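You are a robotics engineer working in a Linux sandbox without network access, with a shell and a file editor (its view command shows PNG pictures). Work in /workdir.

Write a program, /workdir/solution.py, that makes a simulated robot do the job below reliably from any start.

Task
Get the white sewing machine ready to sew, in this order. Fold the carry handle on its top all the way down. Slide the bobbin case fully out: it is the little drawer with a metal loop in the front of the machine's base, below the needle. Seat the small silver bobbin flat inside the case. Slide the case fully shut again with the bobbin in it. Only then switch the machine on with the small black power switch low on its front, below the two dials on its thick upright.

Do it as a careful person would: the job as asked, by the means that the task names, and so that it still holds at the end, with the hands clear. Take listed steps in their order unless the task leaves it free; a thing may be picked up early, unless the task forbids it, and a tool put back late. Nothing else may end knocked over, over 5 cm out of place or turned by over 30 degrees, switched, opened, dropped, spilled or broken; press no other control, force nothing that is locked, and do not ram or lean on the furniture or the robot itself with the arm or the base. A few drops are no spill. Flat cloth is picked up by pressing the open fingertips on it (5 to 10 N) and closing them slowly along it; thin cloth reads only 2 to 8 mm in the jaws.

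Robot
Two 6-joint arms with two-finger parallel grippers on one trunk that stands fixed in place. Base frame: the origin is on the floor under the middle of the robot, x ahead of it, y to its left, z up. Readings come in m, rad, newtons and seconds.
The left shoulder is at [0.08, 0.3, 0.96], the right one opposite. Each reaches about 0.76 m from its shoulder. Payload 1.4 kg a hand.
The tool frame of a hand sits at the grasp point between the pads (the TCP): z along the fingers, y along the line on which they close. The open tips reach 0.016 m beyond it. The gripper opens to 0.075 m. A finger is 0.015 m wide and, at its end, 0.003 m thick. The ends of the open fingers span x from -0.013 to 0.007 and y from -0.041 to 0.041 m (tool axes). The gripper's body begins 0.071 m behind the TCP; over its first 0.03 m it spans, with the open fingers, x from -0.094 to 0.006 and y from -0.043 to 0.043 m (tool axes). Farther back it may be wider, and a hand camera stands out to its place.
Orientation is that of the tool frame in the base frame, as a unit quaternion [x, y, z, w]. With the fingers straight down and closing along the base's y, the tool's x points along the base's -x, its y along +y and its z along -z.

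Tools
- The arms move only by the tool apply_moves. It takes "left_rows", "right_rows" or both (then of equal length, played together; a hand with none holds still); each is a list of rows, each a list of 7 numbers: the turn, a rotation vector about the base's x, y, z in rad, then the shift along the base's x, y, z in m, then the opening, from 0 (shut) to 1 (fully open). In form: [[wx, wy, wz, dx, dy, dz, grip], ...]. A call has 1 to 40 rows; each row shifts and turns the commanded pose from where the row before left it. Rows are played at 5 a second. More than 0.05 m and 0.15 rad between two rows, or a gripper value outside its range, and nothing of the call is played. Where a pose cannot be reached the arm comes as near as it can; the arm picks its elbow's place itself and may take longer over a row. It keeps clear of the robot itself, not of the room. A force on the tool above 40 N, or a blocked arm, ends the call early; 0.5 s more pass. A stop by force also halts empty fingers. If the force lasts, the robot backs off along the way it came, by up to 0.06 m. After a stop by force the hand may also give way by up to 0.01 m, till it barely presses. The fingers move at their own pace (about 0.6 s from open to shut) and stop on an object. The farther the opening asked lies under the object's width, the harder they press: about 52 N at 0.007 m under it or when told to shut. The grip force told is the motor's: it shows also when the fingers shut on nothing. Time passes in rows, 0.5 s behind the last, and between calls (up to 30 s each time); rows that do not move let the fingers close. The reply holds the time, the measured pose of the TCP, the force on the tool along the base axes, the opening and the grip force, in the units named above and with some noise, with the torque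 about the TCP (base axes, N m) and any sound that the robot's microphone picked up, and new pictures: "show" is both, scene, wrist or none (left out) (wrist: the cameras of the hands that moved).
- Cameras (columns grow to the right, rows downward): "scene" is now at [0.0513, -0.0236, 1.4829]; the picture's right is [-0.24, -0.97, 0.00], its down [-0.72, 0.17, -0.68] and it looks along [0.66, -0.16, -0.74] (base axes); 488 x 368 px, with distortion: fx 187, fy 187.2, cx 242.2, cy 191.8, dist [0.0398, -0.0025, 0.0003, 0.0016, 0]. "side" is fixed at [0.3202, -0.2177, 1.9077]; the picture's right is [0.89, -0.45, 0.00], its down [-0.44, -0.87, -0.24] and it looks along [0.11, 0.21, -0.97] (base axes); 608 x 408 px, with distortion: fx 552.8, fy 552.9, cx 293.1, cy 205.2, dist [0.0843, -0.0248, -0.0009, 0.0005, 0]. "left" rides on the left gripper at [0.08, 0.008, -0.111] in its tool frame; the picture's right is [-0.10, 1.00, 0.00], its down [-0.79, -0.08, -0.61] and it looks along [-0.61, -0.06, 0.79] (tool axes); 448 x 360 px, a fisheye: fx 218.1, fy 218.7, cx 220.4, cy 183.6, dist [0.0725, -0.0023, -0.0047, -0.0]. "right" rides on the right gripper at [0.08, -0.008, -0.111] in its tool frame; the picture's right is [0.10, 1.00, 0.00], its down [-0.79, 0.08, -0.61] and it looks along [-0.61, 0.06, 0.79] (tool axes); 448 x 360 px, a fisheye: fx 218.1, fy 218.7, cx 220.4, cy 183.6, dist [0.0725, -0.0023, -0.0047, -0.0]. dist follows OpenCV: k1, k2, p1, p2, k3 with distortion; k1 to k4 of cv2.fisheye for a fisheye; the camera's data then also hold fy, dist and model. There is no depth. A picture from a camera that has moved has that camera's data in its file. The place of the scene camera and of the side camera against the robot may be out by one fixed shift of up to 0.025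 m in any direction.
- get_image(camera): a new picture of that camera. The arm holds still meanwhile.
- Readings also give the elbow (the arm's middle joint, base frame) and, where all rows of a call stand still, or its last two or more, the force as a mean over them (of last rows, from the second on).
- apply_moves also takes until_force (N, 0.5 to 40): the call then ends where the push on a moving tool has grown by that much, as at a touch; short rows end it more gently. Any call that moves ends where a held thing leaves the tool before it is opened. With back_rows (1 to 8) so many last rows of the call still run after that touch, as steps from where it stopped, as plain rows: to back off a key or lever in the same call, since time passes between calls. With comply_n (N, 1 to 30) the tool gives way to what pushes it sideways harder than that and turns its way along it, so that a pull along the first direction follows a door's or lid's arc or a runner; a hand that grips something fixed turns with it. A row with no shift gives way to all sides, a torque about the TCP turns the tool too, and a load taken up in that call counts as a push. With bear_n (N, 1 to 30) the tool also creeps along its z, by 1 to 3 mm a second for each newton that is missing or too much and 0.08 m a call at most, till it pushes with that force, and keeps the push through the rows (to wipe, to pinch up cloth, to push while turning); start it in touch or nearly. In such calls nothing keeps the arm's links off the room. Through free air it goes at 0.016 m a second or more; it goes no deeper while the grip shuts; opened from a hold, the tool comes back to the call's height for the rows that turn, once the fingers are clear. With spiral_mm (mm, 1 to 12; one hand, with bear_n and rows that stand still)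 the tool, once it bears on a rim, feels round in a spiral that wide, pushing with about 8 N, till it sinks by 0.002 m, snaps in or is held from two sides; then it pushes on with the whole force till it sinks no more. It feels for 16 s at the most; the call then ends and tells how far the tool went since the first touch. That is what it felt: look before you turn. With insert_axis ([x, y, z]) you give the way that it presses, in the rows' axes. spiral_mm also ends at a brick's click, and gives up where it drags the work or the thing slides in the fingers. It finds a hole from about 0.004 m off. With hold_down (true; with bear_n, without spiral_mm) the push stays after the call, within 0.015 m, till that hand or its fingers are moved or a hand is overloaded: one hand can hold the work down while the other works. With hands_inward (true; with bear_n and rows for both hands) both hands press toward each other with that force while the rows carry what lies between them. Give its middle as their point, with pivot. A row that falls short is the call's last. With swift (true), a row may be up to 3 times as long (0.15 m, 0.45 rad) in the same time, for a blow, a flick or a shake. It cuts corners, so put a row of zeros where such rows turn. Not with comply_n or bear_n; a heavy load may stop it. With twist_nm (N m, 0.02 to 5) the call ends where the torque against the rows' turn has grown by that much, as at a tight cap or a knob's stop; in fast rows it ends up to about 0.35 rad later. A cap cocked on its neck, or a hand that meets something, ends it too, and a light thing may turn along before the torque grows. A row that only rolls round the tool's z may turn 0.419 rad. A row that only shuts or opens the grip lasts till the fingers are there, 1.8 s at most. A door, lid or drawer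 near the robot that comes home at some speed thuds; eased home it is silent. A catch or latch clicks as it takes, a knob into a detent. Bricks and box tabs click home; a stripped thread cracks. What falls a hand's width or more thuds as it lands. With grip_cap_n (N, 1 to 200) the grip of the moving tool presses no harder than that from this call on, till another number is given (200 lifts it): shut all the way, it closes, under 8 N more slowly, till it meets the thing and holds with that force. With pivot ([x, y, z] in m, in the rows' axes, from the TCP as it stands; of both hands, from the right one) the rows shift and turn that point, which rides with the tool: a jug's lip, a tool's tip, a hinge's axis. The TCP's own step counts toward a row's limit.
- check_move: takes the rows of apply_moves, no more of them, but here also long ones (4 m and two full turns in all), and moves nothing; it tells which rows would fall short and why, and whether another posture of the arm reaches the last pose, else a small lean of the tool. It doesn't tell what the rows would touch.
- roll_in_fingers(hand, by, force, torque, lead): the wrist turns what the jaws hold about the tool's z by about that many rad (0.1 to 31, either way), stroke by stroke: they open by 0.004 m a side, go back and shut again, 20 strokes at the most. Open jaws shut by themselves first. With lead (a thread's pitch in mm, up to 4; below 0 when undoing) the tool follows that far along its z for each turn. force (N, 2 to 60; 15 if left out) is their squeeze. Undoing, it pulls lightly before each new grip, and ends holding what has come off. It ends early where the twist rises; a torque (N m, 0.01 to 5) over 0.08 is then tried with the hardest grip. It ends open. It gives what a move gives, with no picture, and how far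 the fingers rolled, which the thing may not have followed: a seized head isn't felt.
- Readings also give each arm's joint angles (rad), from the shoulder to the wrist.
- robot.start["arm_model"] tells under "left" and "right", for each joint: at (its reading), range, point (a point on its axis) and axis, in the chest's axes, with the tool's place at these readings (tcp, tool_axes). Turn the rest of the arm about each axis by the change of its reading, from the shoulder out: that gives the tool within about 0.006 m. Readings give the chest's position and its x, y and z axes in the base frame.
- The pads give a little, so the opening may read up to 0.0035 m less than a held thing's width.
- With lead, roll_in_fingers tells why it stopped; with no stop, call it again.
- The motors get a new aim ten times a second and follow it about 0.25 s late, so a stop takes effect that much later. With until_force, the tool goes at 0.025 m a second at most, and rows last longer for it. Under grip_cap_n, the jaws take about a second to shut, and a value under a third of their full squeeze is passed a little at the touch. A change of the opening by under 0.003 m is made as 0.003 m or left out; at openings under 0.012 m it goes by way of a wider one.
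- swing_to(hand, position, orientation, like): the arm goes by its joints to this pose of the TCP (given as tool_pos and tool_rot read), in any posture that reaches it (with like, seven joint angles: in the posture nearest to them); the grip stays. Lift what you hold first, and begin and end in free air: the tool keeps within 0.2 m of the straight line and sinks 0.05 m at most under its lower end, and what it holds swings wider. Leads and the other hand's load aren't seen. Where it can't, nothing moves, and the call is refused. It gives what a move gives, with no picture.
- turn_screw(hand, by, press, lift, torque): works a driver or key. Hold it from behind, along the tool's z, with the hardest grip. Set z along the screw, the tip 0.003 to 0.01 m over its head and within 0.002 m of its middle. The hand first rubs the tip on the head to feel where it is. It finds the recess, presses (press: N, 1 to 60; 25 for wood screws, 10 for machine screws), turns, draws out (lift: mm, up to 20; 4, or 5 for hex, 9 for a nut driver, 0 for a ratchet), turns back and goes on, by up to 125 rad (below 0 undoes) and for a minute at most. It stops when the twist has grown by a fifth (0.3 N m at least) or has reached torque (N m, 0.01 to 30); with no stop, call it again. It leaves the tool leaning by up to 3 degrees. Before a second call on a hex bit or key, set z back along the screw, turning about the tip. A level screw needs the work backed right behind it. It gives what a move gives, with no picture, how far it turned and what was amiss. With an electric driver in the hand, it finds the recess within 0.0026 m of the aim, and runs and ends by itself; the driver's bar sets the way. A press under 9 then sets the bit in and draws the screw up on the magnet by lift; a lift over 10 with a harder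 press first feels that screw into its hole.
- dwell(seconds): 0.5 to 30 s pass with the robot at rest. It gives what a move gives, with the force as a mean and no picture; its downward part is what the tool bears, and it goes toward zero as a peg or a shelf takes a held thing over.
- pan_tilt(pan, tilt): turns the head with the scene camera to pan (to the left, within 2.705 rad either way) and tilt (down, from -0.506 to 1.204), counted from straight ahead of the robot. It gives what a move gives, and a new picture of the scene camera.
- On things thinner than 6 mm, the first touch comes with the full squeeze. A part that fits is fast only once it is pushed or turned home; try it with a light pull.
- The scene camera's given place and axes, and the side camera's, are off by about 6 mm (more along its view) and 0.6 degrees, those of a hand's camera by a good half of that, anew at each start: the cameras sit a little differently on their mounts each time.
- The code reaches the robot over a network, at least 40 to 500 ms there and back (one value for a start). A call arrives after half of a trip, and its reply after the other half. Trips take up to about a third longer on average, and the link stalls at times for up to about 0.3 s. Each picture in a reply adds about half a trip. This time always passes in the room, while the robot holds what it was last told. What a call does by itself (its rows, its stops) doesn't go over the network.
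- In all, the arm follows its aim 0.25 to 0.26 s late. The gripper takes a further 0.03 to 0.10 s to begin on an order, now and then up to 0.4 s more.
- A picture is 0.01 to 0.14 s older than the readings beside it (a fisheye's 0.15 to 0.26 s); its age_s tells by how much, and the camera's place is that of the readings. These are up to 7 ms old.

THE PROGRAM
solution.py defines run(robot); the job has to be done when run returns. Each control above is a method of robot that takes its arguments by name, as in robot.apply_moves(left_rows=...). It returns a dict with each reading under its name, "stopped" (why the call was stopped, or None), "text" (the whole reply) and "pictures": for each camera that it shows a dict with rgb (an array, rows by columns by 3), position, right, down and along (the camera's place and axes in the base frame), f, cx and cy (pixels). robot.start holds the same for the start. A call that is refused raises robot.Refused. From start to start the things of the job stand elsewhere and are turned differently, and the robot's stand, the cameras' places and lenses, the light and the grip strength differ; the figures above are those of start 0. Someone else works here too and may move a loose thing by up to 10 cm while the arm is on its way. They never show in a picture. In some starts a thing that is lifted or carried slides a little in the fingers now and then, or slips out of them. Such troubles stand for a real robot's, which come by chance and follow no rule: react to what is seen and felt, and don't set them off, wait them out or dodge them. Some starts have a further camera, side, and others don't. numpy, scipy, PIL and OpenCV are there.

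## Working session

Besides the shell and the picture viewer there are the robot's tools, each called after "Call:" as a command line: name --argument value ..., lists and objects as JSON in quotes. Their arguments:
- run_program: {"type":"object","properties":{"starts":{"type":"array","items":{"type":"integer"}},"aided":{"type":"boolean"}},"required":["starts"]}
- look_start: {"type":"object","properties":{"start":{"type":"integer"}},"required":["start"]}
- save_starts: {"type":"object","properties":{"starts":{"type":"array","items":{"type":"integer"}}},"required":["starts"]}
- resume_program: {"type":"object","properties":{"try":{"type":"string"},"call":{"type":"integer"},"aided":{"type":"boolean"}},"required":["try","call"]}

Start 0 reads:
time_s: 0.0
left_tool_pos: [0.3975, 0.2997, 0.8856]
left_tool_rot: [0.005, 1.0, 0.004, 0.001]
left_contact_force: [0.7, -0.2, 0.7]
left_moment: [0.01, -0.02, 0.01]
left_width: 0.075
left_finger_force: 0.0
left_joint angles: [0.005, 0.466, 0.0, 1.627, 1.047, 1.58, -0.003]
left_elbow: [0.1992, 0.2991, 1.196]
right_tool_pos: [0.398, -0.2996, 0.8847]
right_tool_rot: [-0.005, 1.0, -0.003, 0.002]
right_contact_force: [-0.5, -0.3, 0.5]
right_moment: [-0.06, -0.04, 0.0]
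right_width: 0.075
right_finger_force: 0.1
right_joint angles: [0.005, 0.468, 0.0, 1.627, 1.044, 1.578, -0.005]
right_elbow: [0.1991, -0.299, 1.196]
chest position: [-0.0001, -0.0001, 0.9601]
chest axes: [[1.0, 0.0, 0.0], [0.0, 1.0, 0.0], [0.0, 0.0, 1.0]]
head pan, tilt: [-0.237, 0.829]
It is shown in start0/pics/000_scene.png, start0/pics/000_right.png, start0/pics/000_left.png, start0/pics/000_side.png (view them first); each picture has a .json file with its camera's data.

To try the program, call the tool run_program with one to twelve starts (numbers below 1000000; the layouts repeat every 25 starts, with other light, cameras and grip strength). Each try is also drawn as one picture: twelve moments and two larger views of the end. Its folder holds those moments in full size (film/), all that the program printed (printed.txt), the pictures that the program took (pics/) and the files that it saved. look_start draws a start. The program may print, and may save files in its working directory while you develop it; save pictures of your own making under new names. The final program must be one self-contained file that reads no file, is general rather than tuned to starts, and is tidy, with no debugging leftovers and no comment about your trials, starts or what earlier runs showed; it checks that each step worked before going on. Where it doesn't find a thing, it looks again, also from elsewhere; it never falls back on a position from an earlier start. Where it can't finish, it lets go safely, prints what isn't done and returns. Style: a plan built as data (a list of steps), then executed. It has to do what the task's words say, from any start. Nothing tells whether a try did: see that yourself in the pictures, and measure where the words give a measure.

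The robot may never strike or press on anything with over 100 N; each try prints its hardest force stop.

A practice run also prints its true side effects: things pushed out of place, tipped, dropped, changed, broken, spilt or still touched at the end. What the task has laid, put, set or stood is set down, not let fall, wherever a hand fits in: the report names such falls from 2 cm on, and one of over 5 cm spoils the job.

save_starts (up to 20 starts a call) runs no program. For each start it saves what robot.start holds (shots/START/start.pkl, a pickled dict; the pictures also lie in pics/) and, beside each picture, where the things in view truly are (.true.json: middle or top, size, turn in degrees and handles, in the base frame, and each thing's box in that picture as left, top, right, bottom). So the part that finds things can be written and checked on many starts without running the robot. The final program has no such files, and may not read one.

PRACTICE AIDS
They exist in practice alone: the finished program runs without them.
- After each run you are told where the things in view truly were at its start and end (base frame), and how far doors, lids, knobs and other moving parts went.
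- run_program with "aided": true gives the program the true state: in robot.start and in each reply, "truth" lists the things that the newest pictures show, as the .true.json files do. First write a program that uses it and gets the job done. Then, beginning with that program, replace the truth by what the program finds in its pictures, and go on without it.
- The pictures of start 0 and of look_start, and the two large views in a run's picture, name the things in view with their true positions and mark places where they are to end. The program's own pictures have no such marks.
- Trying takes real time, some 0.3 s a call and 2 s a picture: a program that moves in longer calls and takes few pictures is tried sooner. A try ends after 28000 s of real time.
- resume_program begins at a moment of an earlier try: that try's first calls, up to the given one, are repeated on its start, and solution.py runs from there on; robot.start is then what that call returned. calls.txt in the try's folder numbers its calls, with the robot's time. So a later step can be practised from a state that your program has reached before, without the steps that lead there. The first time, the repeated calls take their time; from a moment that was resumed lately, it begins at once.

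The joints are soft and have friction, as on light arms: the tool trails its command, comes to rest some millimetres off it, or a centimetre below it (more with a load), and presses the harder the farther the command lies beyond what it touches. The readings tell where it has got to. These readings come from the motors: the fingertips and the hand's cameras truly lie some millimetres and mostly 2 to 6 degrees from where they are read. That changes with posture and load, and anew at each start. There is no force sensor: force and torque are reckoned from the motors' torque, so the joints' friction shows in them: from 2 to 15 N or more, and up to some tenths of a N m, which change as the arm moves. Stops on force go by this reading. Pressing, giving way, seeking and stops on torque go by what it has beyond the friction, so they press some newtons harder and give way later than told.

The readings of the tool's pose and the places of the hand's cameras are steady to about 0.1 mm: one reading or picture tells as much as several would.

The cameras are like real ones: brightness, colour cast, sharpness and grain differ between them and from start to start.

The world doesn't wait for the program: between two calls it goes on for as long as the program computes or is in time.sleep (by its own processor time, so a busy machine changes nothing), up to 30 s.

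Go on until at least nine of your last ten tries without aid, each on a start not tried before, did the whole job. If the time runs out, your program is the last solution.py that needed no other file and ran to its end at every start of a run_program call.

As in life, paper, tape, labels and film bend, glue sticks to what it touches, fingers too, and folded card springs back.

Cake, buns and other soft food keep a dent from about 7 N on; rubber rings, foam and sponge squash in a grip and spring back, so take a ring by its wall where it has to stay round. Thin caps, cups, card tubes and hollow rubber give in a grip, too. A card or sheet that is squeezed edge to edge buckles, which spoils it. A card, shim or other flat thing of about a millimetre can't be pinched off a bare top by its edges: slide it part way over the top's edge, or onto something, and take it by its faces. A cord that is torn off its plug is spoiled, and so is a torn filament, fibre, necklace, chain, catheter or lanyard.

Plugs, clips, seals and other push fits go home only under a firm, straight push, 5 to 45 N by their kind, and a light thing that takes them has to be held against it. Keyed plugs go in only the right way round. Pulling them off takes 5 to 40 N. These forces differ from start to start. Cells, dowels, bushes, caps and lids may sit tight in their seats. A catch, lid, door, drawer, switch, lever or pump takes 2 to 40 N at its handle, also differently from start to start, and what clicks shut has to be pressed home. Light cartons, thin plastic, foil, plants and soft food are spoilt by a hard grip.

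```bash
cd /workdir; ls -laR . | head -50; cat start0/pics/*.json; nproc; free -g; python3 -c "import cv2, scipy, numpy; print(cv2.__version__, scipy.__version__, numpy.__version__)"; python3 --version
```

```text
.:
total 16
drwxr-xr-x  4 agent agent 4096 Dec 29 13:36 .
drwxr-xr-x 22 root  root  4096 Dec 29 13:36 ..
drwxr-xr-x  2 agent agent 4096 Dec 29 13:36 pics
drwxr-xr-x  3 agent agent 4096 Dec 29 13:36 start0

./pics:
total 8
drwxr-xr-x 2 agent agent 4096 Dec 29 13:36 .
drwxr-xr-x 4 agent agent 4096 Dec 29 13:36 ..

./start0:
total 12
drwxr-xr-x 3 agent agent 4096 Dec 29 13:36 .
drwxr-xr-x 4 agent agent 4096 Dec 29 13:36 ..
drwxr-xr-x 2 agent agent 4096 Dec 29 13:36 pics

./start0/pics:
total 976
drwxr-xr-x 2 agent agent   4096 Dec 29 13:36 .
drwxr-xr-x 3 agent agent   4096 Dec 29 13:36 ..
-rw-r--r-- 1 agent agent    272 Jan  1  1970 000_left.json
-rw-r--r-- 1 agent agent 186826 Jan  1  1970 000_left.png
-rw-r--r-- 1 agent agent    274 Jan  1  1970 000_right.json
-rw-r--r-- 1 agent agent 188155 Jan  1  1970 000_right.png
-rw-r--r-- 1 agent agent    277 Jan  1  1970 000_scene.json
-rw-r--r-- 1 agent agent 237276 Jan  1  1970 000_scene.png
-rw-r--r-- 1 agent agent    278 Jan  1  1970 000_side.json
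-rw-r--r-- 1 agent agent 356694 Jan  1  1970 000_side.png
{"position": [0.3168, 0.3083, 0.9969], "right": [0.1078, 0.9941, 0.0081], "down": [0.7844, -0.09, 0.6137], "along": [0.6108, -0.0597, -0.7895], "f": 218.1, "cx": 220.4, "cy": 183.6, "fy": 218.7, "dist": [0.0725, -0.0023, -0.0047, -0.0], "model": "fisheye", "age_s": 0.222}{"position": [0.3165, -0.3074, 0.9954], "right": [-0.1066, 0.9943, -0.0081], "down": [0.7837, 0.089, 0.6146], "along": [0.6118, 0.0591, -0.7887], "f": 218.1, "cx": 220.4, "cy": 183.6, "fy": 218.7, "dist": [0.0725, -0.0023, -0.0047, -0.0], "model": "fisheye", "age_s": 0.171}{"position": [0.0513, -0.0236, 1.4829], "right": [-0.2357, -0.9718, 0.0], "down": [-0.7162, 0.1737, -0.6759], "along": [0.6568, -0.1593, -0.737], "f": 187.0, "cx": 242.2, "cy": 191.8, "fy": 187.2, "dist": [0.0398, -0.0025, 0.0003, 0.0016, 0], "model": "radial", "age_s": 0.025}{"position": [0.3202, -0.2177, 1.9077], "right": [0.8917, -0.4527, 0.0], "down": [-0.4398, -0.8663, -0.2368], "along": [0.1072, 0.2112, -0.9715], "f": 552.8, "cx": 293.1, "cy": 205.2, "fy": 552.9, "dist": [0.0843, -0.0248, -0.0009, 0.0005, 0], "model": "radial", "age_s": 0.034}2
               total        used        free      shared  buff/cache   available
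Mem:               3           0           3           0           0           3
Swap:              0           0           0
4.12.0 1.16.1 2.3.5
Python 3.13.15
```

View /workdir/start0/pics/000_scene.png

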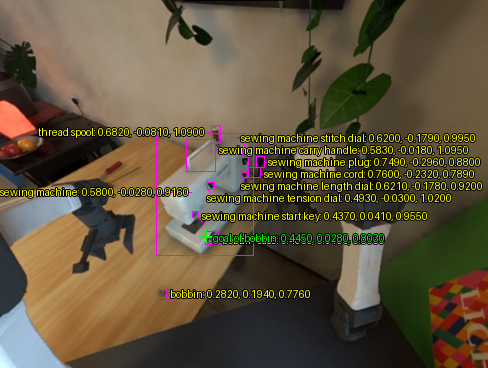

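View /workdir/start0/pics/000_side.png

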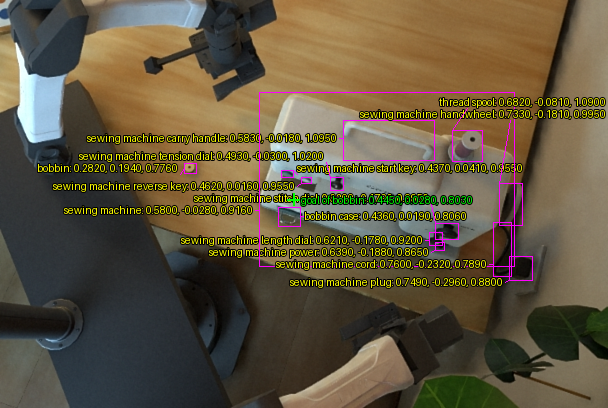

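View /workdir/start0/pics/000_left.png

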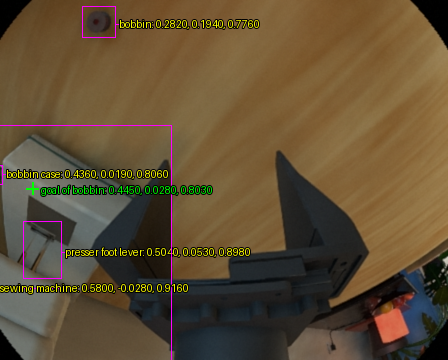

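View /workdir/start0/pics/000_right.png

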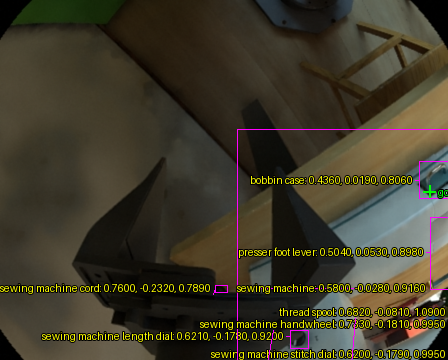

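Call:
save_starts --starts '[0,1,2,3,4,5,6,7,8,9,10,11,12,13,14,15,16,17,18,19]'

```text
shots/0: start.pkl, pics/000_scene.true.json, pics/000_right.true.json, pics/000_left.true.json, pics/000_side.true.json
shots/1: start.pkl, pics/000_scene.true.json, pics/000_right.true.json, pics/000_left.true.json, pics/000_side.true.json
shots/2: start.pkl, pics/000_scene.true.json, pics/000_right.true.json, pics/000_left.true.json, pics/000_side.true.json
shots/3: start.pkl, pics/000_scene.true.json, pics/000_right.true.json, pics/000_left.true.json, pics/000_side.true.json
shots/4: start.pkl, pics/000_scene.true.json, pics/000_right.true.json, pics/000_left.true.json, pics/000_side.true.json
shots/5: start.pkl, pics/000_scene.true.json, pics/000_right.true.json, pics/000_left.true.json, pics/000_side.true.json
shots/6: start.pkl, pics/000_scene.true.json, pics/000_right.true.json, pics/000_left.true.json, pics/000_side.true.json
shots/7: start.pkl, pics/000_scene.true.json, pics/000_right.true.json, pics/000_left.true.json, pics/000_side.true.json
shots/8: start.pkl, pics/000_scene.true.json, pics/000_right.true.json, pics/000_left.true.json, pics/000_side.true.json
shots/9: start.pkl, pics/000_scene.true.json, pics/000_right.true.json, pics/000_left.true.json, pics/000_side.true.json
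shots/10: start.pkl, pics/000_scene.true.json, pics/000_right.true.json, pics/000_left.true.json, pics/000_side.true.json
shots/11: start.pkl, pics/000_scene.true.json, pics/000_right.true.json, pics/000_left.true.json, pics/000_side.true.json
shots/12: start.pkl, pics/000_scene.true.json, pics/000_right.true.json, pics/000_left.true.json, pics/000_side.true.json
shots/13: start.pkl, pics/000_scene.true.json, pics/000_right.true.json, pics/000_left.true.json, pics/000_side.true.json
shots/14: start.pkl, pics/000_scene.true.json, pics/000_right.true.json, pics/000_left.true.json, pics/000_side.true.json
shots/15: start.pkl, pics/000_scene.true.json, pics/000_right.true.json, pics/000_left.true.json, pics/000_side.true.json
shots/16: start.pkl, pics/000_scene.true.json, pics/000_right.true.json, pics/000_left.true.json, pics/000_side.true.json
shots/17: start.pkl, pics/000_scene.true.json, pics/000_right.true.json, pics/000_left.true.json, pics/000_side.true.json
shots/18: start.pkl, pics/000_scene.true.json, pics/000_right.true.json, pics/000_left.true.json, pics/000_side.true.json
shots/19: start.pkl, pics/000_scene.true.json, pics/000_right.true.json, pics/000_left.true.json, pics/000_side.true.json
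```

```bash
cd /workdir; ls shots/0 shots/0/pics; cat shots/0/pics/000_scene.true.json; echo; python3 -c "
import pickle
d=pickle.load(open('shots/0/start.pkl','rb'))
for k,v in d.items():
    if k=='pictures':
        for c,p in v.items(): print(c,{a:(b.shape if hasattr(b,'shape') and b.ndim>1 else b) for a,b in p.items()})
    else: print(k,':',v)
"
```

```text
shots/0:
pics
start.pkl

shots/0/pics:
000_left.json
000_left.png
000_left.true.json
000_right.json
000_right.png
000_right.true.json
000_scene.json
000_scene.png
000_scene.true.json
000_side.json
000_side.png
000_side.true.json
{"time_s": 0.0, "things": [{"name": "sewing machine carry handle", "centre": [0.583, -0.018, 1.095], "handles": [[0.587, -0.021, 1.105]], "moves": "turns", "axis": [0.71, -0.71, 0.0], "pivot": [0.587, -0.021, 1.064], "now": 0.0, "shut_open": [0.0, 85.0], "box": [186, 139, 215, 171]}, {"name": "bobbin case", "centre": [0.436, 0.019, 0.806], "handles": [[0.407, -0.01, 0.813]], "moves": "slides", "axis": [-0.71, -0.71, 0.0], "now": 0.0, "shut_open": [0.0, 0.052], "box": [205, 231, 218, 244]}, {"name": "bobbin", "centre": [0.282, 0.194, 0.776], "size": [0.021, 0.02, 0.012], "yaw": -61.0, "tilt": 0, "foot_top_z": [0.77, 0.782], "box": [157, 289, 166, 297]}, {"name": "sewing machine bobbin case", "top": [0.445, 0.028, 0.803], "size": [0.036, 0.054], "yaw": -45.0}, {"name": "sewing machine power", "centre": [0.639, -0.188, 0.865], "handles": [[0.638, -0.19, 0.865]], "moves": "slides", "axis": [0.71, -0.71, 0.0], "now": 0.0, "shut_open": [0.0, 0.01]}, {"name": "sewing machine length dial", "centre": [0.621, -0.178, 0.92], "handles": [[0.618, -0.181, 0.92]], "moves": "turns", "axis": [0.71, 0.71, 0.0], "pivot": [0.629, -0.17, 0.92], "now": 100.0, "shut_open": [0.0, 150.0], "box": [241, 172, 247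, 177]}, {"name": "presser foot lever", "centre": [0.504, 0.053, 0.898], "handles": [[0.535, 0.025, 0.909]], "moves": "slides", "axis": [0.0, 0.0, -1.0], "now": 0.0, "shut_open": [0.0, 0.012]}, {"name": "sewing machine start key", "centre": [0.437, 0.041, 0.955], "handles": [[0.435, 0.039, 0.955]], "moves": "slides", "axis": [0.71, 0.71, 0.0], "now": -0.0, "shut_open": [0.0, 0.003], "box": [192, 211, 198, 217]}, {"name": "sewing machine stitch dial", "centre": [0.62, -0.179, 0.995], "handles": [[0.618, -0.181, 0.995]], "moves": "turns", "axis": [0.71, 0.71, 0.0], "pivot": [0.629, -0.17, 0.995], "now": 0.0, "shut_open": [0.0, 110.0], "box": [241, 157, 248, 165]}, {"name": "sewing machine reverse key", "centre": [0.462, 0.016, 0.955], "handles": [[0.46, 0.014, 0.955]], "moves": "slides", "axis": [0.71, 0.71, 0.0], "now": -0.0, "shut_open": [0.0, 0.003]}, {"name": "sewing machine tension dial", "centre": [0.493, -0.03, 1.02], "handles": [[0.491, -0.032, 1.02]], "moves": "turns", "axis": [0.71, 0.71, 0.0], "pivot": [0.502, -0.021, 1.02], "now": 50.0, "shut_open": [0.0, 100.0], "box": [207, 182, 214, 189]}, {"name": "sewing machine", "centre": [0.58, -0.028, 0.916], "size": [0.4, 0.17, 0.293], "yaw": -45.0, "tilt": 0, "foot_top_z": [0.77, 1.063], "box": [156, 133, 253, 255]}, {"name": "sewing machine plug", "centre": [0.749, -0.296, 0.88], "size": [0.036, 0.04, 0.043], "yaw": -135.0, "tilt": 90, "foot_top_z": [0.86, 0.9], "box": [256, 156, 264, 167]}, {"name": "sewing machine handwheel", "centre": [0.733, -0.181, 0.995], "handles": [[0.736, -0.184, 0.995]], "moves": "turns", "axis": [0.71, -0.71, 0.0], "pivot": [0.721, -0.17, 0.995], "now": 0.0, "shut_open": [0.0, 360.0]}, {"name": "sewing machine cord", "centre": [0.76, -0.232, 0.789], "corners": [[0.734, -0.287, 0.796], [0.791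, -0.245, 0.777], [0.791, -0.196, 0.779], [0.737, -0.151, 0.796]], "top_z": 0.85, "box": [248, 167, 260, 177]}, {"name": "thread spool", "centre": [0.682, -0.081, 1.09], "size": [0.029, 0.028, 0.055], "yaw": 135.0, "tilt": 0, "foot_top_z": [1.063, 1.118], "box": [211, 125, 220, 143]}]}
stopped : None
text : time_s: 0.0
left_tool_pos: [0.3975, 0.2997, 0.8856]
left_tool_rot: [0.005, 1.0, 0.004, 0.001]
left_contact_force: [0.7, -0.2, 0.7]
left_moment: [0.01, -0.02, 0.01]
left_width: 0.075
left_finger_force: 0.0
left_joint angles: [0.005, 0.466, 0.0, 1.627, 1.047, 1.58, -0.003]
left_elbow: [0.1992, 0.2991, 1.196]
right_tool_pos: [0.398, -0.2996, 0.8847]
right_tool_rot: [-0.005, 1.0, -0.003, 0.002]
right_contact_force: [-0.5, -0.3, 0.5]
right_moment: [-0.06, -0.04, 0.0]
right_width: 0.075
right_finger_force: 0.1
right_joint angles: [0.005, 0.468, 0.0, 1.627, 1.044, 1.578, -0.005]
right_elbow: [0.1991, -0.299, 1.196]
chest position: [-0.0001, -0.0001, 0.9601]
chest axes: [[1.0, 0.0, 0.0], [0.0, 1.0, 0.0], [0.0, 0.0, 1.0]]
head pan, tilt: [-0.237, 0.829]
time_s : 0.0
left_tool_pos : [0.3975, 0.2997, 0.8856]
left_tool_rot : [0.005, 1.0, 0.004, 0.001]
left_contact_force : [0.7, -0.2, 0.7]
left_moment : [0.01, -0.02, 0.01]
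left_width : 0.075
left_finger_force : 0.0
left_joint angles : [0.005, 0.466, 0.0, 1.627, 1.047, 1.58, -0.003]
left_elbow : [0.1992, 0.2991, 1.196]
right_tool_pos : [0.398, -0.2996, 0.8847]
right_tool_rot : [-0.005, 1.0, -0.003, 0.002]
right_contact_force : [-0.5, -0.3, 0.5]
right_moment : [-0.06, -0.04, 0.0]
right_width : 0.075
right_finger_force : 0.1
right_joint angles : [0.005, 0.468, 0.0, 1.627, 1.044, 1.578, -0.005]
right_elbow : [0.1991, -0.299, 1.196]
chest position : [-0.0001, -0.0001, 0.9601]
chest axes : [[1.0, 0.0, 0.0], [0.0, 1.0, 0.0], [0.0, 0.0, 1.0]]
head pan, tilt : [-0.237, 0.829]
scene {'position': array([ 0.0513, -0.0236,  1.4829]), 'right': array([-0.2357, -0.9718,  0.    ]), 'down': array([-0.7162,  0.1737, -0.6759]), 'along': array([ 0.6568, -0.1593, -0.737 ]), 'f': 187.0, 'cx': 242.2, 'cy': 191.8, 'fy': 187.2, 'dist': array([ 0.0398, -0.0025,  0.0003,  0.0016,  0.    ]), 'model': 'radial', 'age_s': 0.025, 'rgb': (368, 488, 3)}
right {'position': array([ 0.3165, -0.3074,  0.9954]), 'right': array([-0.1066,  0.9943, -0.0081]), 'down': array([0.7837, 0.089 , 0.6146]), 'along': array([ 0.6118,  0.0591, -0.7887]), 'f': 218.1, 'cx': 220.4, 'cy': 183.6, 'fy': 218.7, 'dist': array([ 0.0725, -0.0023, -0.0047, -0.    ]), 'model': 'fisheye', 'age_s': 0.171, 'rgb': (360, 448, 3)}
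left {'position': array([0.3168, 0.3083, 0.9969]), 'right': array([0.1078, 0.9941, 0.0081]), 'down': array([ 0.7844, -0.09  ,  0.6137]), 'along': array([ 0.6108, -0.0597, -0.7895]), 'f': 218.1, 'cx': 220.4, 'cy': 183.6, 'fy': 218.7, 'dist': array([ 0.0725, -0.0023, -0.0047, -0.    ]), 'model': 'fisheye', 'age_s': 0.222, 'rgb': (360, 448, 3)}
side {'position': array([ 0.3202, -0.2177,  1.9077]), 'right': array([ 0.8917, -0.4527,  0.    ]), 'down': array([-0.4398, -0.8663, -0.2368]), 'along': array([ 0.1072,  0.2112, -0.9715]), 'f': 552.8, 'cx': 293.1, 'cy': 205.2, 'fy': 552.9, 'dist': array([ 0.0843, -0.0248, -0.0009,  0.0005,  0.    ]), 'model': 'radial', 'age_s': 0.034, 'rgb': (408, 608, 3)}
arm_model : {'left': {'at': [0.00541, 0.46565, 0.0, 1.62612, 1.0472, 1.57935, -0.00419], 'range': [[-2.58309, 3.01942], [-1.53589, 2.05949], [0.0, 0.0], [0.03491, 3.05433], [-1.53589, 1.53589], [0.03491, 3.10669], [-2.05949, 2.05949]], 'point': [[0.06, 0.3, -0.0409], [0.08, 0.2999, 0.0], [0.08, 0.2999, 0.0], [0.1985, 0.2992, 0.2359], [0.4409, 0.2979, 0.166], [0.4806, 0.2977, 0.0921], [0.4412, 0.2982, 0.0567]], 'axis': [[0.0, 0.0, -1.0], [0.0054, 1.0, 0.0], [0.0, 0.0, 0.0], [0.0054, 1.0, 0.0], [0.0054, 1.0, 0.0], [1.0, -0.0054, 0.0026], [-0.0027, -0.0085, 1.0]], 'slides': [False, False, False, False, False, False, False], 'tcp': [0.3975, 0.2998, -0.0744], 'tool_axes': [[-1.0, 0.0097, -0.0026], [0.0096, 0.9999, 0.0085], [0.0027, 0.0085, -1.0]]}, 'right': {'at': [0.00489, 0.46705, 0.0, 1.62734, 1.04353, 1.5776, -0.00506], 'range': [[-2.58309, 3.01942], [-1.53589, 2.05949], [0.0, 0.0], [0.03491, 3.05433], [-1.53589, 1.53589], [0.03491, 3.10669], [-2.05949, 2.05949]], 'point': [[0.06, -0.3, -0.0409], [0.08, -0.2999, 0.0], [0.08, -0.2999, 0.0], [0.1989, -0.2993, 0.2357], [0.4411, -0.2981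, 0.1652], [0.4808, -0.298, 0.0913], [0.4415, -0.2984, 0.0559]], 'axis': [[0.0, 0.0, 1.0], [-0.0048, 1.0, 0.0], [0.0, 0.0, 0.0], [-0.0048, 1.0, 0.0], [-0.0048, 1.0, 0.0], [-1.0, -0.0048, -0.0037], [0.0037, -0.0068, -1.0]], 'slides': [False, False, False, False, False, False, False], 'tcp': [0.398, -0.2997, -0.0753], 'tool_axes': [[-0.9999, -0.0098, -0.0037], [-0.0098, 0.9999, -0.0069], [0.0037, -0.0068, -1.0]]}}
```

Call:
save_starts --starts '[20,21,22,23,24,25,26,27,28,29,30,31,32,33,34,35,36,37,38,39]'

```text
shots/20: start.pkl, pics/000_scene.true.json, pics/000_right.true.json, pics/000_left.true.json, pics/000_side.true.json
shots/21: start.pkl, pics/000_scene.true.json, pics/000_right.true.json, pics/000_left.true.json, pics/000_side.true.json
shots/22: start.pkl, pics/000_scene.true.json, pics/000_right.true.json, pics/000_left.true.json, pics/000_side.true.json
shots/23: start.pkl, pics/000_scene.true.json, pics/000_right.true.json, pics/000_left.true.json, pics/000_side.true.json
shots/24: start.pkl, pics/000_scene.true.json, pics/000_right.true.json, pics/000_left.true.json, pics/000_side.true.json
shots/25: start.pkl, pics/000_scene.true.json, pics/000_right.true.json, pics/000_left.true.json, pics/000_side.true.json
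shots/26: start.pkl, pics/000_scene.true.json, pics/000_right.true.json, pics/000_left.true.json, pics/000_side.true.json
shots/27: start.pkl, pics/000_scene.true.json, pics/000_right.true.json, pics/000_left.true.json, pics/000_side.true.json
shots/28: start.pkl, pics/000_scene.true.json, pics/000_right.true.json, pics/000_left.true.json, pics/000_side.true.json
shots/29: start.pkl, pics/000_scene.true.json, pics/000_right.true.json, pics/000_left.true.json, pics/000_side.true.json
shots/30: start.pkl, pics/000_scene.true.json, pics/000_right.true.json, pics/000_left.true.json, pics/000_side.true.json
shots/31: start.pkl, pics/000_scene.true.json, pics/000_right.true.json, pics/000_left.true.json, pics/000_side.true.json
shots/32: start.pkl, pics/000_scene.true.json, pics/000_right.true.json, pics/000_left.true.json, pics/000_side.true.json
shots/33: start.pkl, pics/000_scene.true.json, pics/000_right.true.json, pics/000_left.true.json, pics/000_side.true.json
shots/34: start.pkl, pics/000_scene.true.json, pics/000_right.true.json, pics/000_left.true.json, pics/000_side.true.json
shots/35: start.pkl, pics/000_scene.true.json, pics/000_right.true.json, pics/000_left.true.json, pics/000_side.true.json
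shots/36: start.pkl, pics/000_scene.true.json, pics/000_right.true.json, pics/000_left.true.json, pics/000_side.true.json
shots/37: start.pkl, pics/000_scene.true.json, pics/000_right.true.json, pics/000_left.true.json, pics/000_side.true.json
shots/38: start.pkl, pics/000_scene.true.json, pics/000_right.true.json, pics/000_left.true.json, pics/000_side.true.json
shots/39: start.pkl, pics/000_scene.true.json, pics/000_right.true.json, pics/000_left.true.json, pics/000_side.true.json
```

```bash
cd /workdir; mkdir -p dev; cat > dev/survey.py <<'E'
import pickle, json, glob, numpy as np, sys
for s in range(40):
    try: d=pickle.load(open(f'shots/{s}/start.pkl','rb'))
    except Exception as e: continue
    T={}
    for f in glob.glob(f'shots/{s}/pics/*.true.json'):
        for t in json.load(open(f))['things']: T[t['name']]=t
    m=T['sewing machine']; b=T.get('bobbin',{})
    print(s, 'cams',list(d['pictures']), 'M',m['centre'],m['size'],m['yaw'],m['foot_top_z'],'B',b.get('centre'),b.get('size'),b.get('tilt'), 'L',np.round(d['left_tool_pos'],2), 'head',d['head pan, tilt'],'chest',d['chest position'])
    print('     ', [n for n in T if not n.startswith('sewing machine')])
E
python3 dev/survey.py
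```

```text
0 cams ['scene', 'right', 'left', 'side'] M [0.58, -0.028, 0.916] [0.4, 0.17, 0.293] -45.0 [0.77, 1.063] B [0.282, 0.194, 0.776] [0.021, 0.02, 0.012] 0 L [0.4  0.3  0.89] head [-0.237, 0.829] chest [-0.0001, -0.0001, 0.9601]
      ['bobbin case', 'bobbin', 'presser foot lever', 'thread spool']
1 cams ['scene', 'right', 'left', 'side'] M [0.58, -0.028, 0.916] [0.4, 0.17, 0.293] -45.0 [0.77, 1.063] B [0.342, 0.13, 0.776] [0.021, 0.02, 0.012] 0 L [0.39 0.3  0.89] head [-0.195, 0.866] chest [-0.0002, -0.0001, 0.9601]
      ['bobbin case', 'bobbin', 'presser foot lever', 'thread spool']
2 cams ['scene', 'right', 'left', 'side'] M [0.58, -0.028, 0.916] [0.4, 0.17, 0.293] -45.0 [0.77, 1.063] B [0.218, 0.233, 0.776] [0.021, 0.02, 0.012] 0 L [0.39 0.3  0.89] head [-0.143, 1.007] chest [0.0002, 0.0001, 0.96]
      ['bobbin case', 'bobbin', 'presser foot lever', 'thread spool']
3 cams ['scene', 'right', 'left', 'side'] M [0.58, -0.028, 0.916] [0.4, 0.17, 0.293] -45.0 [0.77, 1.063] B [0.291, 0.177, 0.776] [0.021, 0.02, 0.012] 0 L [0.4  0.3  0.89] head [-0.183, 1.014] chest [0.0002, 0.0001, 0.9599]
      ['bobbin case', 'bobbin', 'presser foot lever', 'thread spool']
4 cams ['scene', 'right', 'left', 'side'] M [0.58, -0.028, 0.916] [0.4, 0.17, 0.293] -45.0 [0.77, 1.063] B [0.286, 0.205, 0.776] [0.021, 0.02, 0.012] 0 L [0.4  0.3  0.89] head [0.051, 0.787] chest [-0.0, -0.0001, 0.9601]
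      ['bobbin case', 'bobbin', 'presser foot lever', 'thread spool']
5 cams ['scene', 'right', 'left', 'side'] M [0.58, -0.028, 0.916] [0.4, 0.17, 0.293] -45.0 [0.77, 1.063] B [0.284, 0.187, 0.776] [0.021, 0.02, 0.012] 0 L [0.4  0.3  0.88] head [-0.133, 0.867] chest [0.0, -0.0001, 0.9601]
      ['bobbin case', 'bobbin', 'presser foot lever', 'thread spool']
6 cams ['scene', 'right', 'left', 'side'] M [0.58, -0.028, 0.916] [0.4, 0.17, 0.293] -45.0 [0.77, 1.063] B [0.315, 0.162, 0.776] [0.021, 0.02, 0.012] 0 L [0.4  0.3  0.88] head [0.136, 0.937] chest [-0.0002, 0.0001, 0.96]
      ['bobbin case', 'bobbin', 'presser foot lever', 'thread spool']
7 cams ['scene', 'right', 'left', 'side'] M [0.58, -0.028, 0.916] [0.4, 0.17, 0.293] -45.0 [0.77, 1.063] B [0.327, 0.154, 0.776] [0.021, 0.02, 0.012] 0 L [0.4  0.3  0.89] head [-0.152, 0.826] chest [-0.0, 0.0, 0.9599]
      ['bobbin case', 'bobbin', 'presser foot lever', 'thread spool']
8 cams ['scene', 'right', 'left', 'side'] M [0.58, -0.028, 0.916] [0.4, 0.17, 0.293] -45.0 [0.77, 1.063] B [0.334, 0.117, 0.776] [0.021, 0.02, 0.012] 0 L [0.4  0.3  0.89] head [0.18, 0.923] chest [0.0, -0.0, 0.9599]
      ['bobbin case', 'bobbin', 'presser foot lever', 'thread spool']
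9 cams ['scene', 'right', 'left', 'side'] M [0.58, -0.028, 0.916] [0.4, 0.17, 0.293] -45.0 [0.77, 1.063] B [0.296, 0.187, 0.776] [0.021, 0.02, 0.012] 0 L [0.4  0.3  0.89] head [-0.248, 0.88] chest [0.0002, -0.0, 0.96]
      ['bobbin case', 'bobbin', 'presser foot lever', 'thread spool']
10 cams ['scene', 'right', 'left', 'side'] M [0.58, -0.028, 0.916] [0.4, 0.17, 0.293] -45.0 [0.77, 1.063] B [0.32, 0.149, 0.776] [0.021, 0.02, 0.012] 0 L [0.4  0.3  0.88] head [-0.01, 0.927] chest [0.0001, 0.0001, 0.9601]
      ['bobbin case', 'bobbin', 'presser foot lever', 'thread spool']
11 cams ['scene', 'right', 'left', 'side'] M [0.58, -0.028, 0.916] [0.4, 0.17, 0.293] -45.0 [0.77, 1.063] B [0.311, 0.139, 0.776] [0.021, 0.02, 0.012] 0 L [0.4  0.3  0.89] head [-0.389, 0.887] chest [0.0, -0.0, 0.9601]
      ['bobbin case', 'bobbin', 'presser foot lever', 'thread spool']
12 cams ['scene', 'right', 'left', 'side'] M [0.58, -0.028, 0.916] [0.4, 0.17, 0.293] -45.0 [0.77, 1.063] B [0.243, 0.248, 0.776] [0.021, 0.02, 0.012] 0 L [0.4  0.3  0.89] head [0.248, 1.005] chest [-0.0001, -0.0001, 0.96]
      ['bobbin case', 'bobbin', 'presser foot lever', 'thread spool']
13 cams ['scene', 'right', 'left', 'side'] M [0.58, -0.028, 0.916] [0.4, 0.17, 0.293] -45.0 [0.77, 1.063] B [0.288, 0.192, 0.776] [0.021, 0.02, 0.012] 0 L [0.4  0.3  0.89] head [0.005, 0.885] chest [0.0, 0.0001, 0.96]
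      ['bobbin case', 'bobbin', 'presser foot lever', 'thread spool']
14 cams ['scene', 'right', 'left', 'side'] M [0.651, -0.099, 0.916] [0.4, 0.17, 0.293] -45.0 [0.77, 1.063] B [0.33, 0.107, 0.776] [0.021, 0.02, 0.012] 0 L [0.4  0.3  0.89] head [-0.391, 0.888] chest [-0.0002, 0.0001, 0.96]
      ['bobbin case', 'bobbin', 'presser foot lever', 'thread spool']
15 cams ['scene', 'right', 'left', 'side'] M [0.58, -0.028, 0.916] [0.4, 0.17, 0.293] -45.0 [0.77, 1.063] B [0.306, 0.158, 0.776] [0.021, 0.02, 0.012] 0 L [0.4  0.3  0.88] head [-0.216, 0.948] chest [-0.0, 0.0, 0.9599]
      ['bobbin case', 'bobbin', 'presser foot lever', 'thread spool']
16 cams ['scene', 'right', 'left', 'side'] M [0.509, 0.042, 0.916] [0.4, 0.17, 0.293] -45.0 [0.77, 1.063] B [0.275, 0.22, 0.776] [0.021, 0.02, 0.012] 0 L [0.4  0.3  0.89] head [0.178, 0.958] chest [-0.0, -0.0, 0.9601]
      ['bobbin case', 'bobbin', 'presser foot lever', 'thread spool']
17 cams ['scene', 'right', 'left', 'side'] M [0.615, -0.064, 0.916] [0.4, 0.17, 0.293] -45.0 [0.77, 1.063] B [0.284, 0.154, 0.776] [0.021, 0.02, 0.012] 0 L [0.4  0.3  0.89] head [-0.435, 0.965] chest [0.0, -0.0001, 0.96]
      ['bobbin case', 'bobbin', 'presser foot lever', 'thread spool']
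18 cams ['scene', 'right', 'left', 'side'] M [0.58, -0.028, 0.916] [0.4, 0.17, 0.293] -45.0 [0.77, 1.063] B [0.288, 0.204, 0.776] [0.021, 0.02, 0.012] 0 L [0.4  0.3  0.88] head [-0.209, 0.939] chest [-0.0002, 0.0002, 0.9601]
      ['bobbin case', 'bobbin', 'presser foot lever', 'thread spool']
19 cams ['scene', 'right', 'left', 'side'] M [0.615, -0.064, 0.916] [0.4, 0.17, 0.293] -45.0 [0.77, 1.063] B [0.346, 0.144, 0.776] [0.021, 0.02, 0.012] 0 L [0.4  0.3  0.89] head [0.119, 0.85] chest [0.0001, -0.0, 0.96]
      ['bobbin case', 'bobbin', 'presser foot lever', 'thread spool']
20 cams ['scene', 'right', 'left', 'side'] M [0.58, -0.028, 0.916] [0.4, 0.17, 0.293] -45.0 [0.77, 1.063] B [0.267, 0.209, 0.776] [0.021, 0.02, 0.012] 0 L [0.4  0.3  0.89] head [0.279, 0.815] chest [0.0, -0.0001, 0.9599]
      ['bobbin case', 'bobbin', 'presser foot lever', 'thread spool']
21 cams ['scene', 'right', 'left', 'side'] M [0.651, -0.099, 0.916] [0.4, 0.17, 0.293] -45.0 [0.77, 1.063] B [0.288, 0.166, 0.776] [0.021, 0.02, 0.012] 0 L [0.4  0.3  0.89] head [-0.311, 0.902] chest [0.0001, 0.0001, 0.9599]
      ['bobbin case', 'bobbin', 'presser foot lever', 'thread spool']
22 cams ['scene', 'right', 'left', 'side'] M [0.58, -0.028, 0.916] [0.4, 0.17, 0.293] -45.0 [0.77, 1.063] B [0.296, 0.17, 0.776] [0.021, 0.02, 0.012] 0 L [0.4  0.3  0.88] head [-0.185, 0.96] chest [-0.0001, -0.0001, 0.9601]
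      ['bobbin case', 'bobbin', 'presser foot lever', 'thread spool']
23 cams ['scene', 'right', 'left', 'side'] M [0.651, -0.099, 0.916] [0.4, 0.17, 0.293] -45.0 [0.77, 1.063] B [0.278, 0.158, 0.776] [0.021, 0.02, 0.012] 0 L [0.4  0.3  0.88] head [-0.26, 0.955] chest [0.0001, 0.0001, 0.96]
      ['bobbin case', 'bobbin', 'presser foot lever', 'thread spool']
24 cams ['scene', 'right', 'left', 'side'] M [0.651, -0.099, 0.916] [0.4, 0.17, 0.293] -45.0 [0.77, 1.063] B [0.362, 0.086, 0.776] [0.021, 0.02, 0.012] 0 L [0.4  0.3  0.89] head [-0.368, 0.922] chest [-0.0001, 0.0001, 0.9599]
      ['bobbin case', 'bobbin', 'presser foot lever', 'thread spool']
25 cams ['scene', 'right', 'left', 'side'] M [0.58, -0.028, 0.916] [0.4, 0.17, 0.293] -45.0 [0.77, 1.063] B [0.282, 0.194, 0.776] [0.021, 0.02, 0.012] 0 L [0.4  0.3  0.89] head [-0.063, 0.949] chest [0.0, 0.0001, 0.96]
      ['bobbin case', 'bobbin', 'presser foot lever', 'thread spool']
26 cams ['scene', 'right', 'left', 'side'] M [0.58, -0.028, 0.916] [0.4, 0.17, 0.293] -45.0 [0.77, 1.063] B [0.342, 0.13, 0.776] [0.021, 0.02, 0.012] 0 L [0.39 0.3  0.89] head [-0.25, 0.867] chest [-0.0001, 0.0001, 0.96]
      ['bobbin case', 'bobbin', 'presser foot lever', 'thread spool']
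27 cams ['scene', 'right', 'left', 'side'] M [0.58, -0.028, 0.916] [0.4, 0.17, 0.293] -45.0 [0.77, 1.063] B [0.218, 0.233, 0.776] [0.021, 0.02, 0.012] 0 L [0.39 0.3  0.89] head [0.079, 0.927] chest [-0.0, 0.0001, 0.96]
      ['bobbin case', 'bobbin', 'presser foot lever', 'thread spool']
28 cams ['scene', 'right', 'left', 'side'] M [0.58, -0.028, 0.916] [0.4, 0.17, 0.293] -45.0 [0.77, 1.063] B [0.291, 0.177, 0.776] [0.021, 0.02, 0.012] 0 L [0.4  0.3  0.89] head [-0.061, 0.937] chest [0.0, -0.0001, 0.96]
      ['bobbin case', 'bobbin', 'presser foot lever', 'thread spool']
29 cams ['scene', 'right', 'left', 'side'] M [0.58, -0.028, 0.916] [0.4, 0.17, 0.293] -45.0 [0.77, 1.063] B [0.286, 0.205, 0.776] [0.021, 0.02, 0.012] 0 L [0.4  0.3  0.89] head [-0.25, 0.848] chest [-0.0001, 0.0, 0.9599]
      ['bobbin case', 'bobbin', 'presser foot lever', 'thread spool']
30 cams ['scene', 'right', 'left', 'side'] M [0.58, -0.028, 0.916] [0.4, 0.17, 0.293] -45.0 [0.77, 1.063] B [0.284, 0.187, 0.776] [0.021, 0.02, 0.012] 0 L [0.4  0.3  0.89] head [0.202, 0.887] chest [0.0001, 0.0002, 0.9598]
      ['bobbin case', 'bobbin', 'presser foot lever', 'thread spool']
31 cams ['scene', 'right', 'left', 'side'] M [0.58, -0.028, 0.916] [0.4, 0.17, 0.293] -45.0 [0.77, 1.063] B [0.315, 0.162, 0.776] [0.021, 0.02, 0.012] 0 L [0.4  0.3  0.88] head [-0.143, 0.922] chest [0.0, -0.0, 0.96]
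      ['bobbin case', 'bobbin', 'presser foot lever', 'thread spool']
32 cams ['scene', 'right', 'left', 'side'] M [0.58, -0.028, 0.916] [0.4, 0.17, 0.293] -45.0 [0.77, 1.063] B [0.327, 0.154, 0.776] [0.021, 0.02, 0.012] 0 L [0.4  0.3  0.89] head [0.089, 0.777] chest [-0.0, -0.0, 0.9601]
      ['bobbin case', 'bobbin', 'presser foot lever', 'thread spool']
33 cams ['scene', 'right', 'left', 'side'] M [0.58, -0.028, 0.916] [0.4, 0.17, 0.293] -45.0 [0.77, 1.063] B [0.334, 0.117, 0.776] [0.021, 0.02, 0.012] 0 L [0.4  0.3  0.89] head [-0.291, 0.887] chest [-0.0001, -0.0, 0.9599]
      ['bobbin case', 'bobbin', 'presser foot lever', 'thread spool']
34 cams ['scene', 'right', 'left', 'side'] M [0.58, -0.028, 0.916] [0.4, 0.17, 0.293] -45.0 [0.77, 1.063] B [0.296, 0.187, 0.776] [0.021, 0.02, 0.012] 0 L [0.4  0.3  0.89] head [0.075, 0.833] chest [-0.0, -0.0001, 0.9601]
      ['bobbin case', 'bobbin', 'presser foot lever', 'thread spool']
35 cams ['scene', 'right', 'left', 'side'] M [0.58, -0.028, 0.916] [0.4, 0.17, 0.293] -45.0 [0.77, 1.063] B [0.32, 0.149, 0.776] [0.021, 0.02, 0.012] 0 L [0.4  0.3  0.88] head [0.051, 0.88] chest [0.0001, -0.0001, 0.96]
      ['bobbin case', 'bobbin', 'presser foot lever', 'thread spool']
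36 cams ['scene', 'right', 'left', 'side'] M [0.58, -0.028, 0.916] [0.4, 0.17, 0.293] -45.0 [0.77, 1.063] B [0.311, 0.139, 0.776] [0.021, 0.02, 0.012] 0 L [0.4  0.3  0.89] head [0.176, 0.843] chest [-0.0002, -0.0, 0.9599]
      ['bobbin case', 'bobbin', 'presser foot lever', 'thread spool']
37 cams ['scene', 'right', 'left', 'side'] M [0.58, -0.028, 0.916] [0.4, 0.17, 0.293] -45.0 [0.77, 1.063] B [0.243, 0.248, 0.776] [0.021, 0.02, 0.012] 0 L [0.4  0.3  0.89] head [0.232, 0.949] chest [0.0002, 0.0001, 0.9599]
      ['bobbin case', 'bobbin', 'presser foot lever', 'thread spool']
38 cams ['scene', 'right', 'left', 'side'] M [0.58, -0.028, 0.916] [0.4, 0.17, 0.293] -45.0 [0.77, 1.063] B [0.288, 0.192, 0.776] [0.021, 0.02, 0.012] 0 L [0.4  0.3  0.88] head [0.166, 0.813] chest [0.0001, -0.0002, 0.96]
      ['bobbin case', 'bobbin', 'presser foot lever', 'thread spool']
39 cams ['scene', 'right', 'left', 'side'] M [0.651, -0.099, 0.916] [0.4, 0.17, 0.293] -45.0 [0.77, 1.063] B [0.33, 0.107, 0.776] [0.021, 0.02, 0.012] 0 L [0.4  0.3  0.89] head [-0.351, 0.897] chest [-0.0, -0.0001, 0.9599]
      ['bobbin case', 'bobbin', 'presser foot lever', 'thread spool']
```

```bash
cd /workdir; cat > dev/mosaic.py <<'E'
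import pickle, numpy as np, cv2, sys
cam=sys.argv[1]; starts=eval(sys.argv[2]); cols=int(sys.argv[3]); sc=float(sys.argv[4])
ims=[]
for s in starts:
    d=pickle.load(open(f'shots/{s}/start.pkl','rb'))
    im=d['pictures'][cam]['rgb'][:,:,::-1].copy()
    im=cv2.resize(im,None,fx=sc,fy=sc,interpolation=cv2.INTER_CUBIC)
    cv2.putText(im,str(s),(5,20),0,0.6,(0,255,255),2)
    ims.append(im)
H=max(i.shape[0] for i in ims);W=max(i.shape[1] for i in ims)
rows=(len(ims)+cols-1)//cols
out=np.zeros((rows*H,cols*W,3),np.uint8)
for k,i in enumerate(ims): out[k//cols*H:k//cols*H+i.shape[0],k%cols*W:k%cols*W+i.shape[1]]=i
cv2.imwrite(sys.argv[5],out)
E
python3 dev/mosaic.py scene "range(12)" 4 1 dev/m_scene.png; python3 dev/mosaic.py side "range(9)" 3 1 dev/m_side.png;  python3 dev/mosaic.py scene "[0]" 1 3 dev/s0.png; python3 dev/mosaic.py side "[0]" 1 2.5 dev/s1.png
```

```text
(no output)
```

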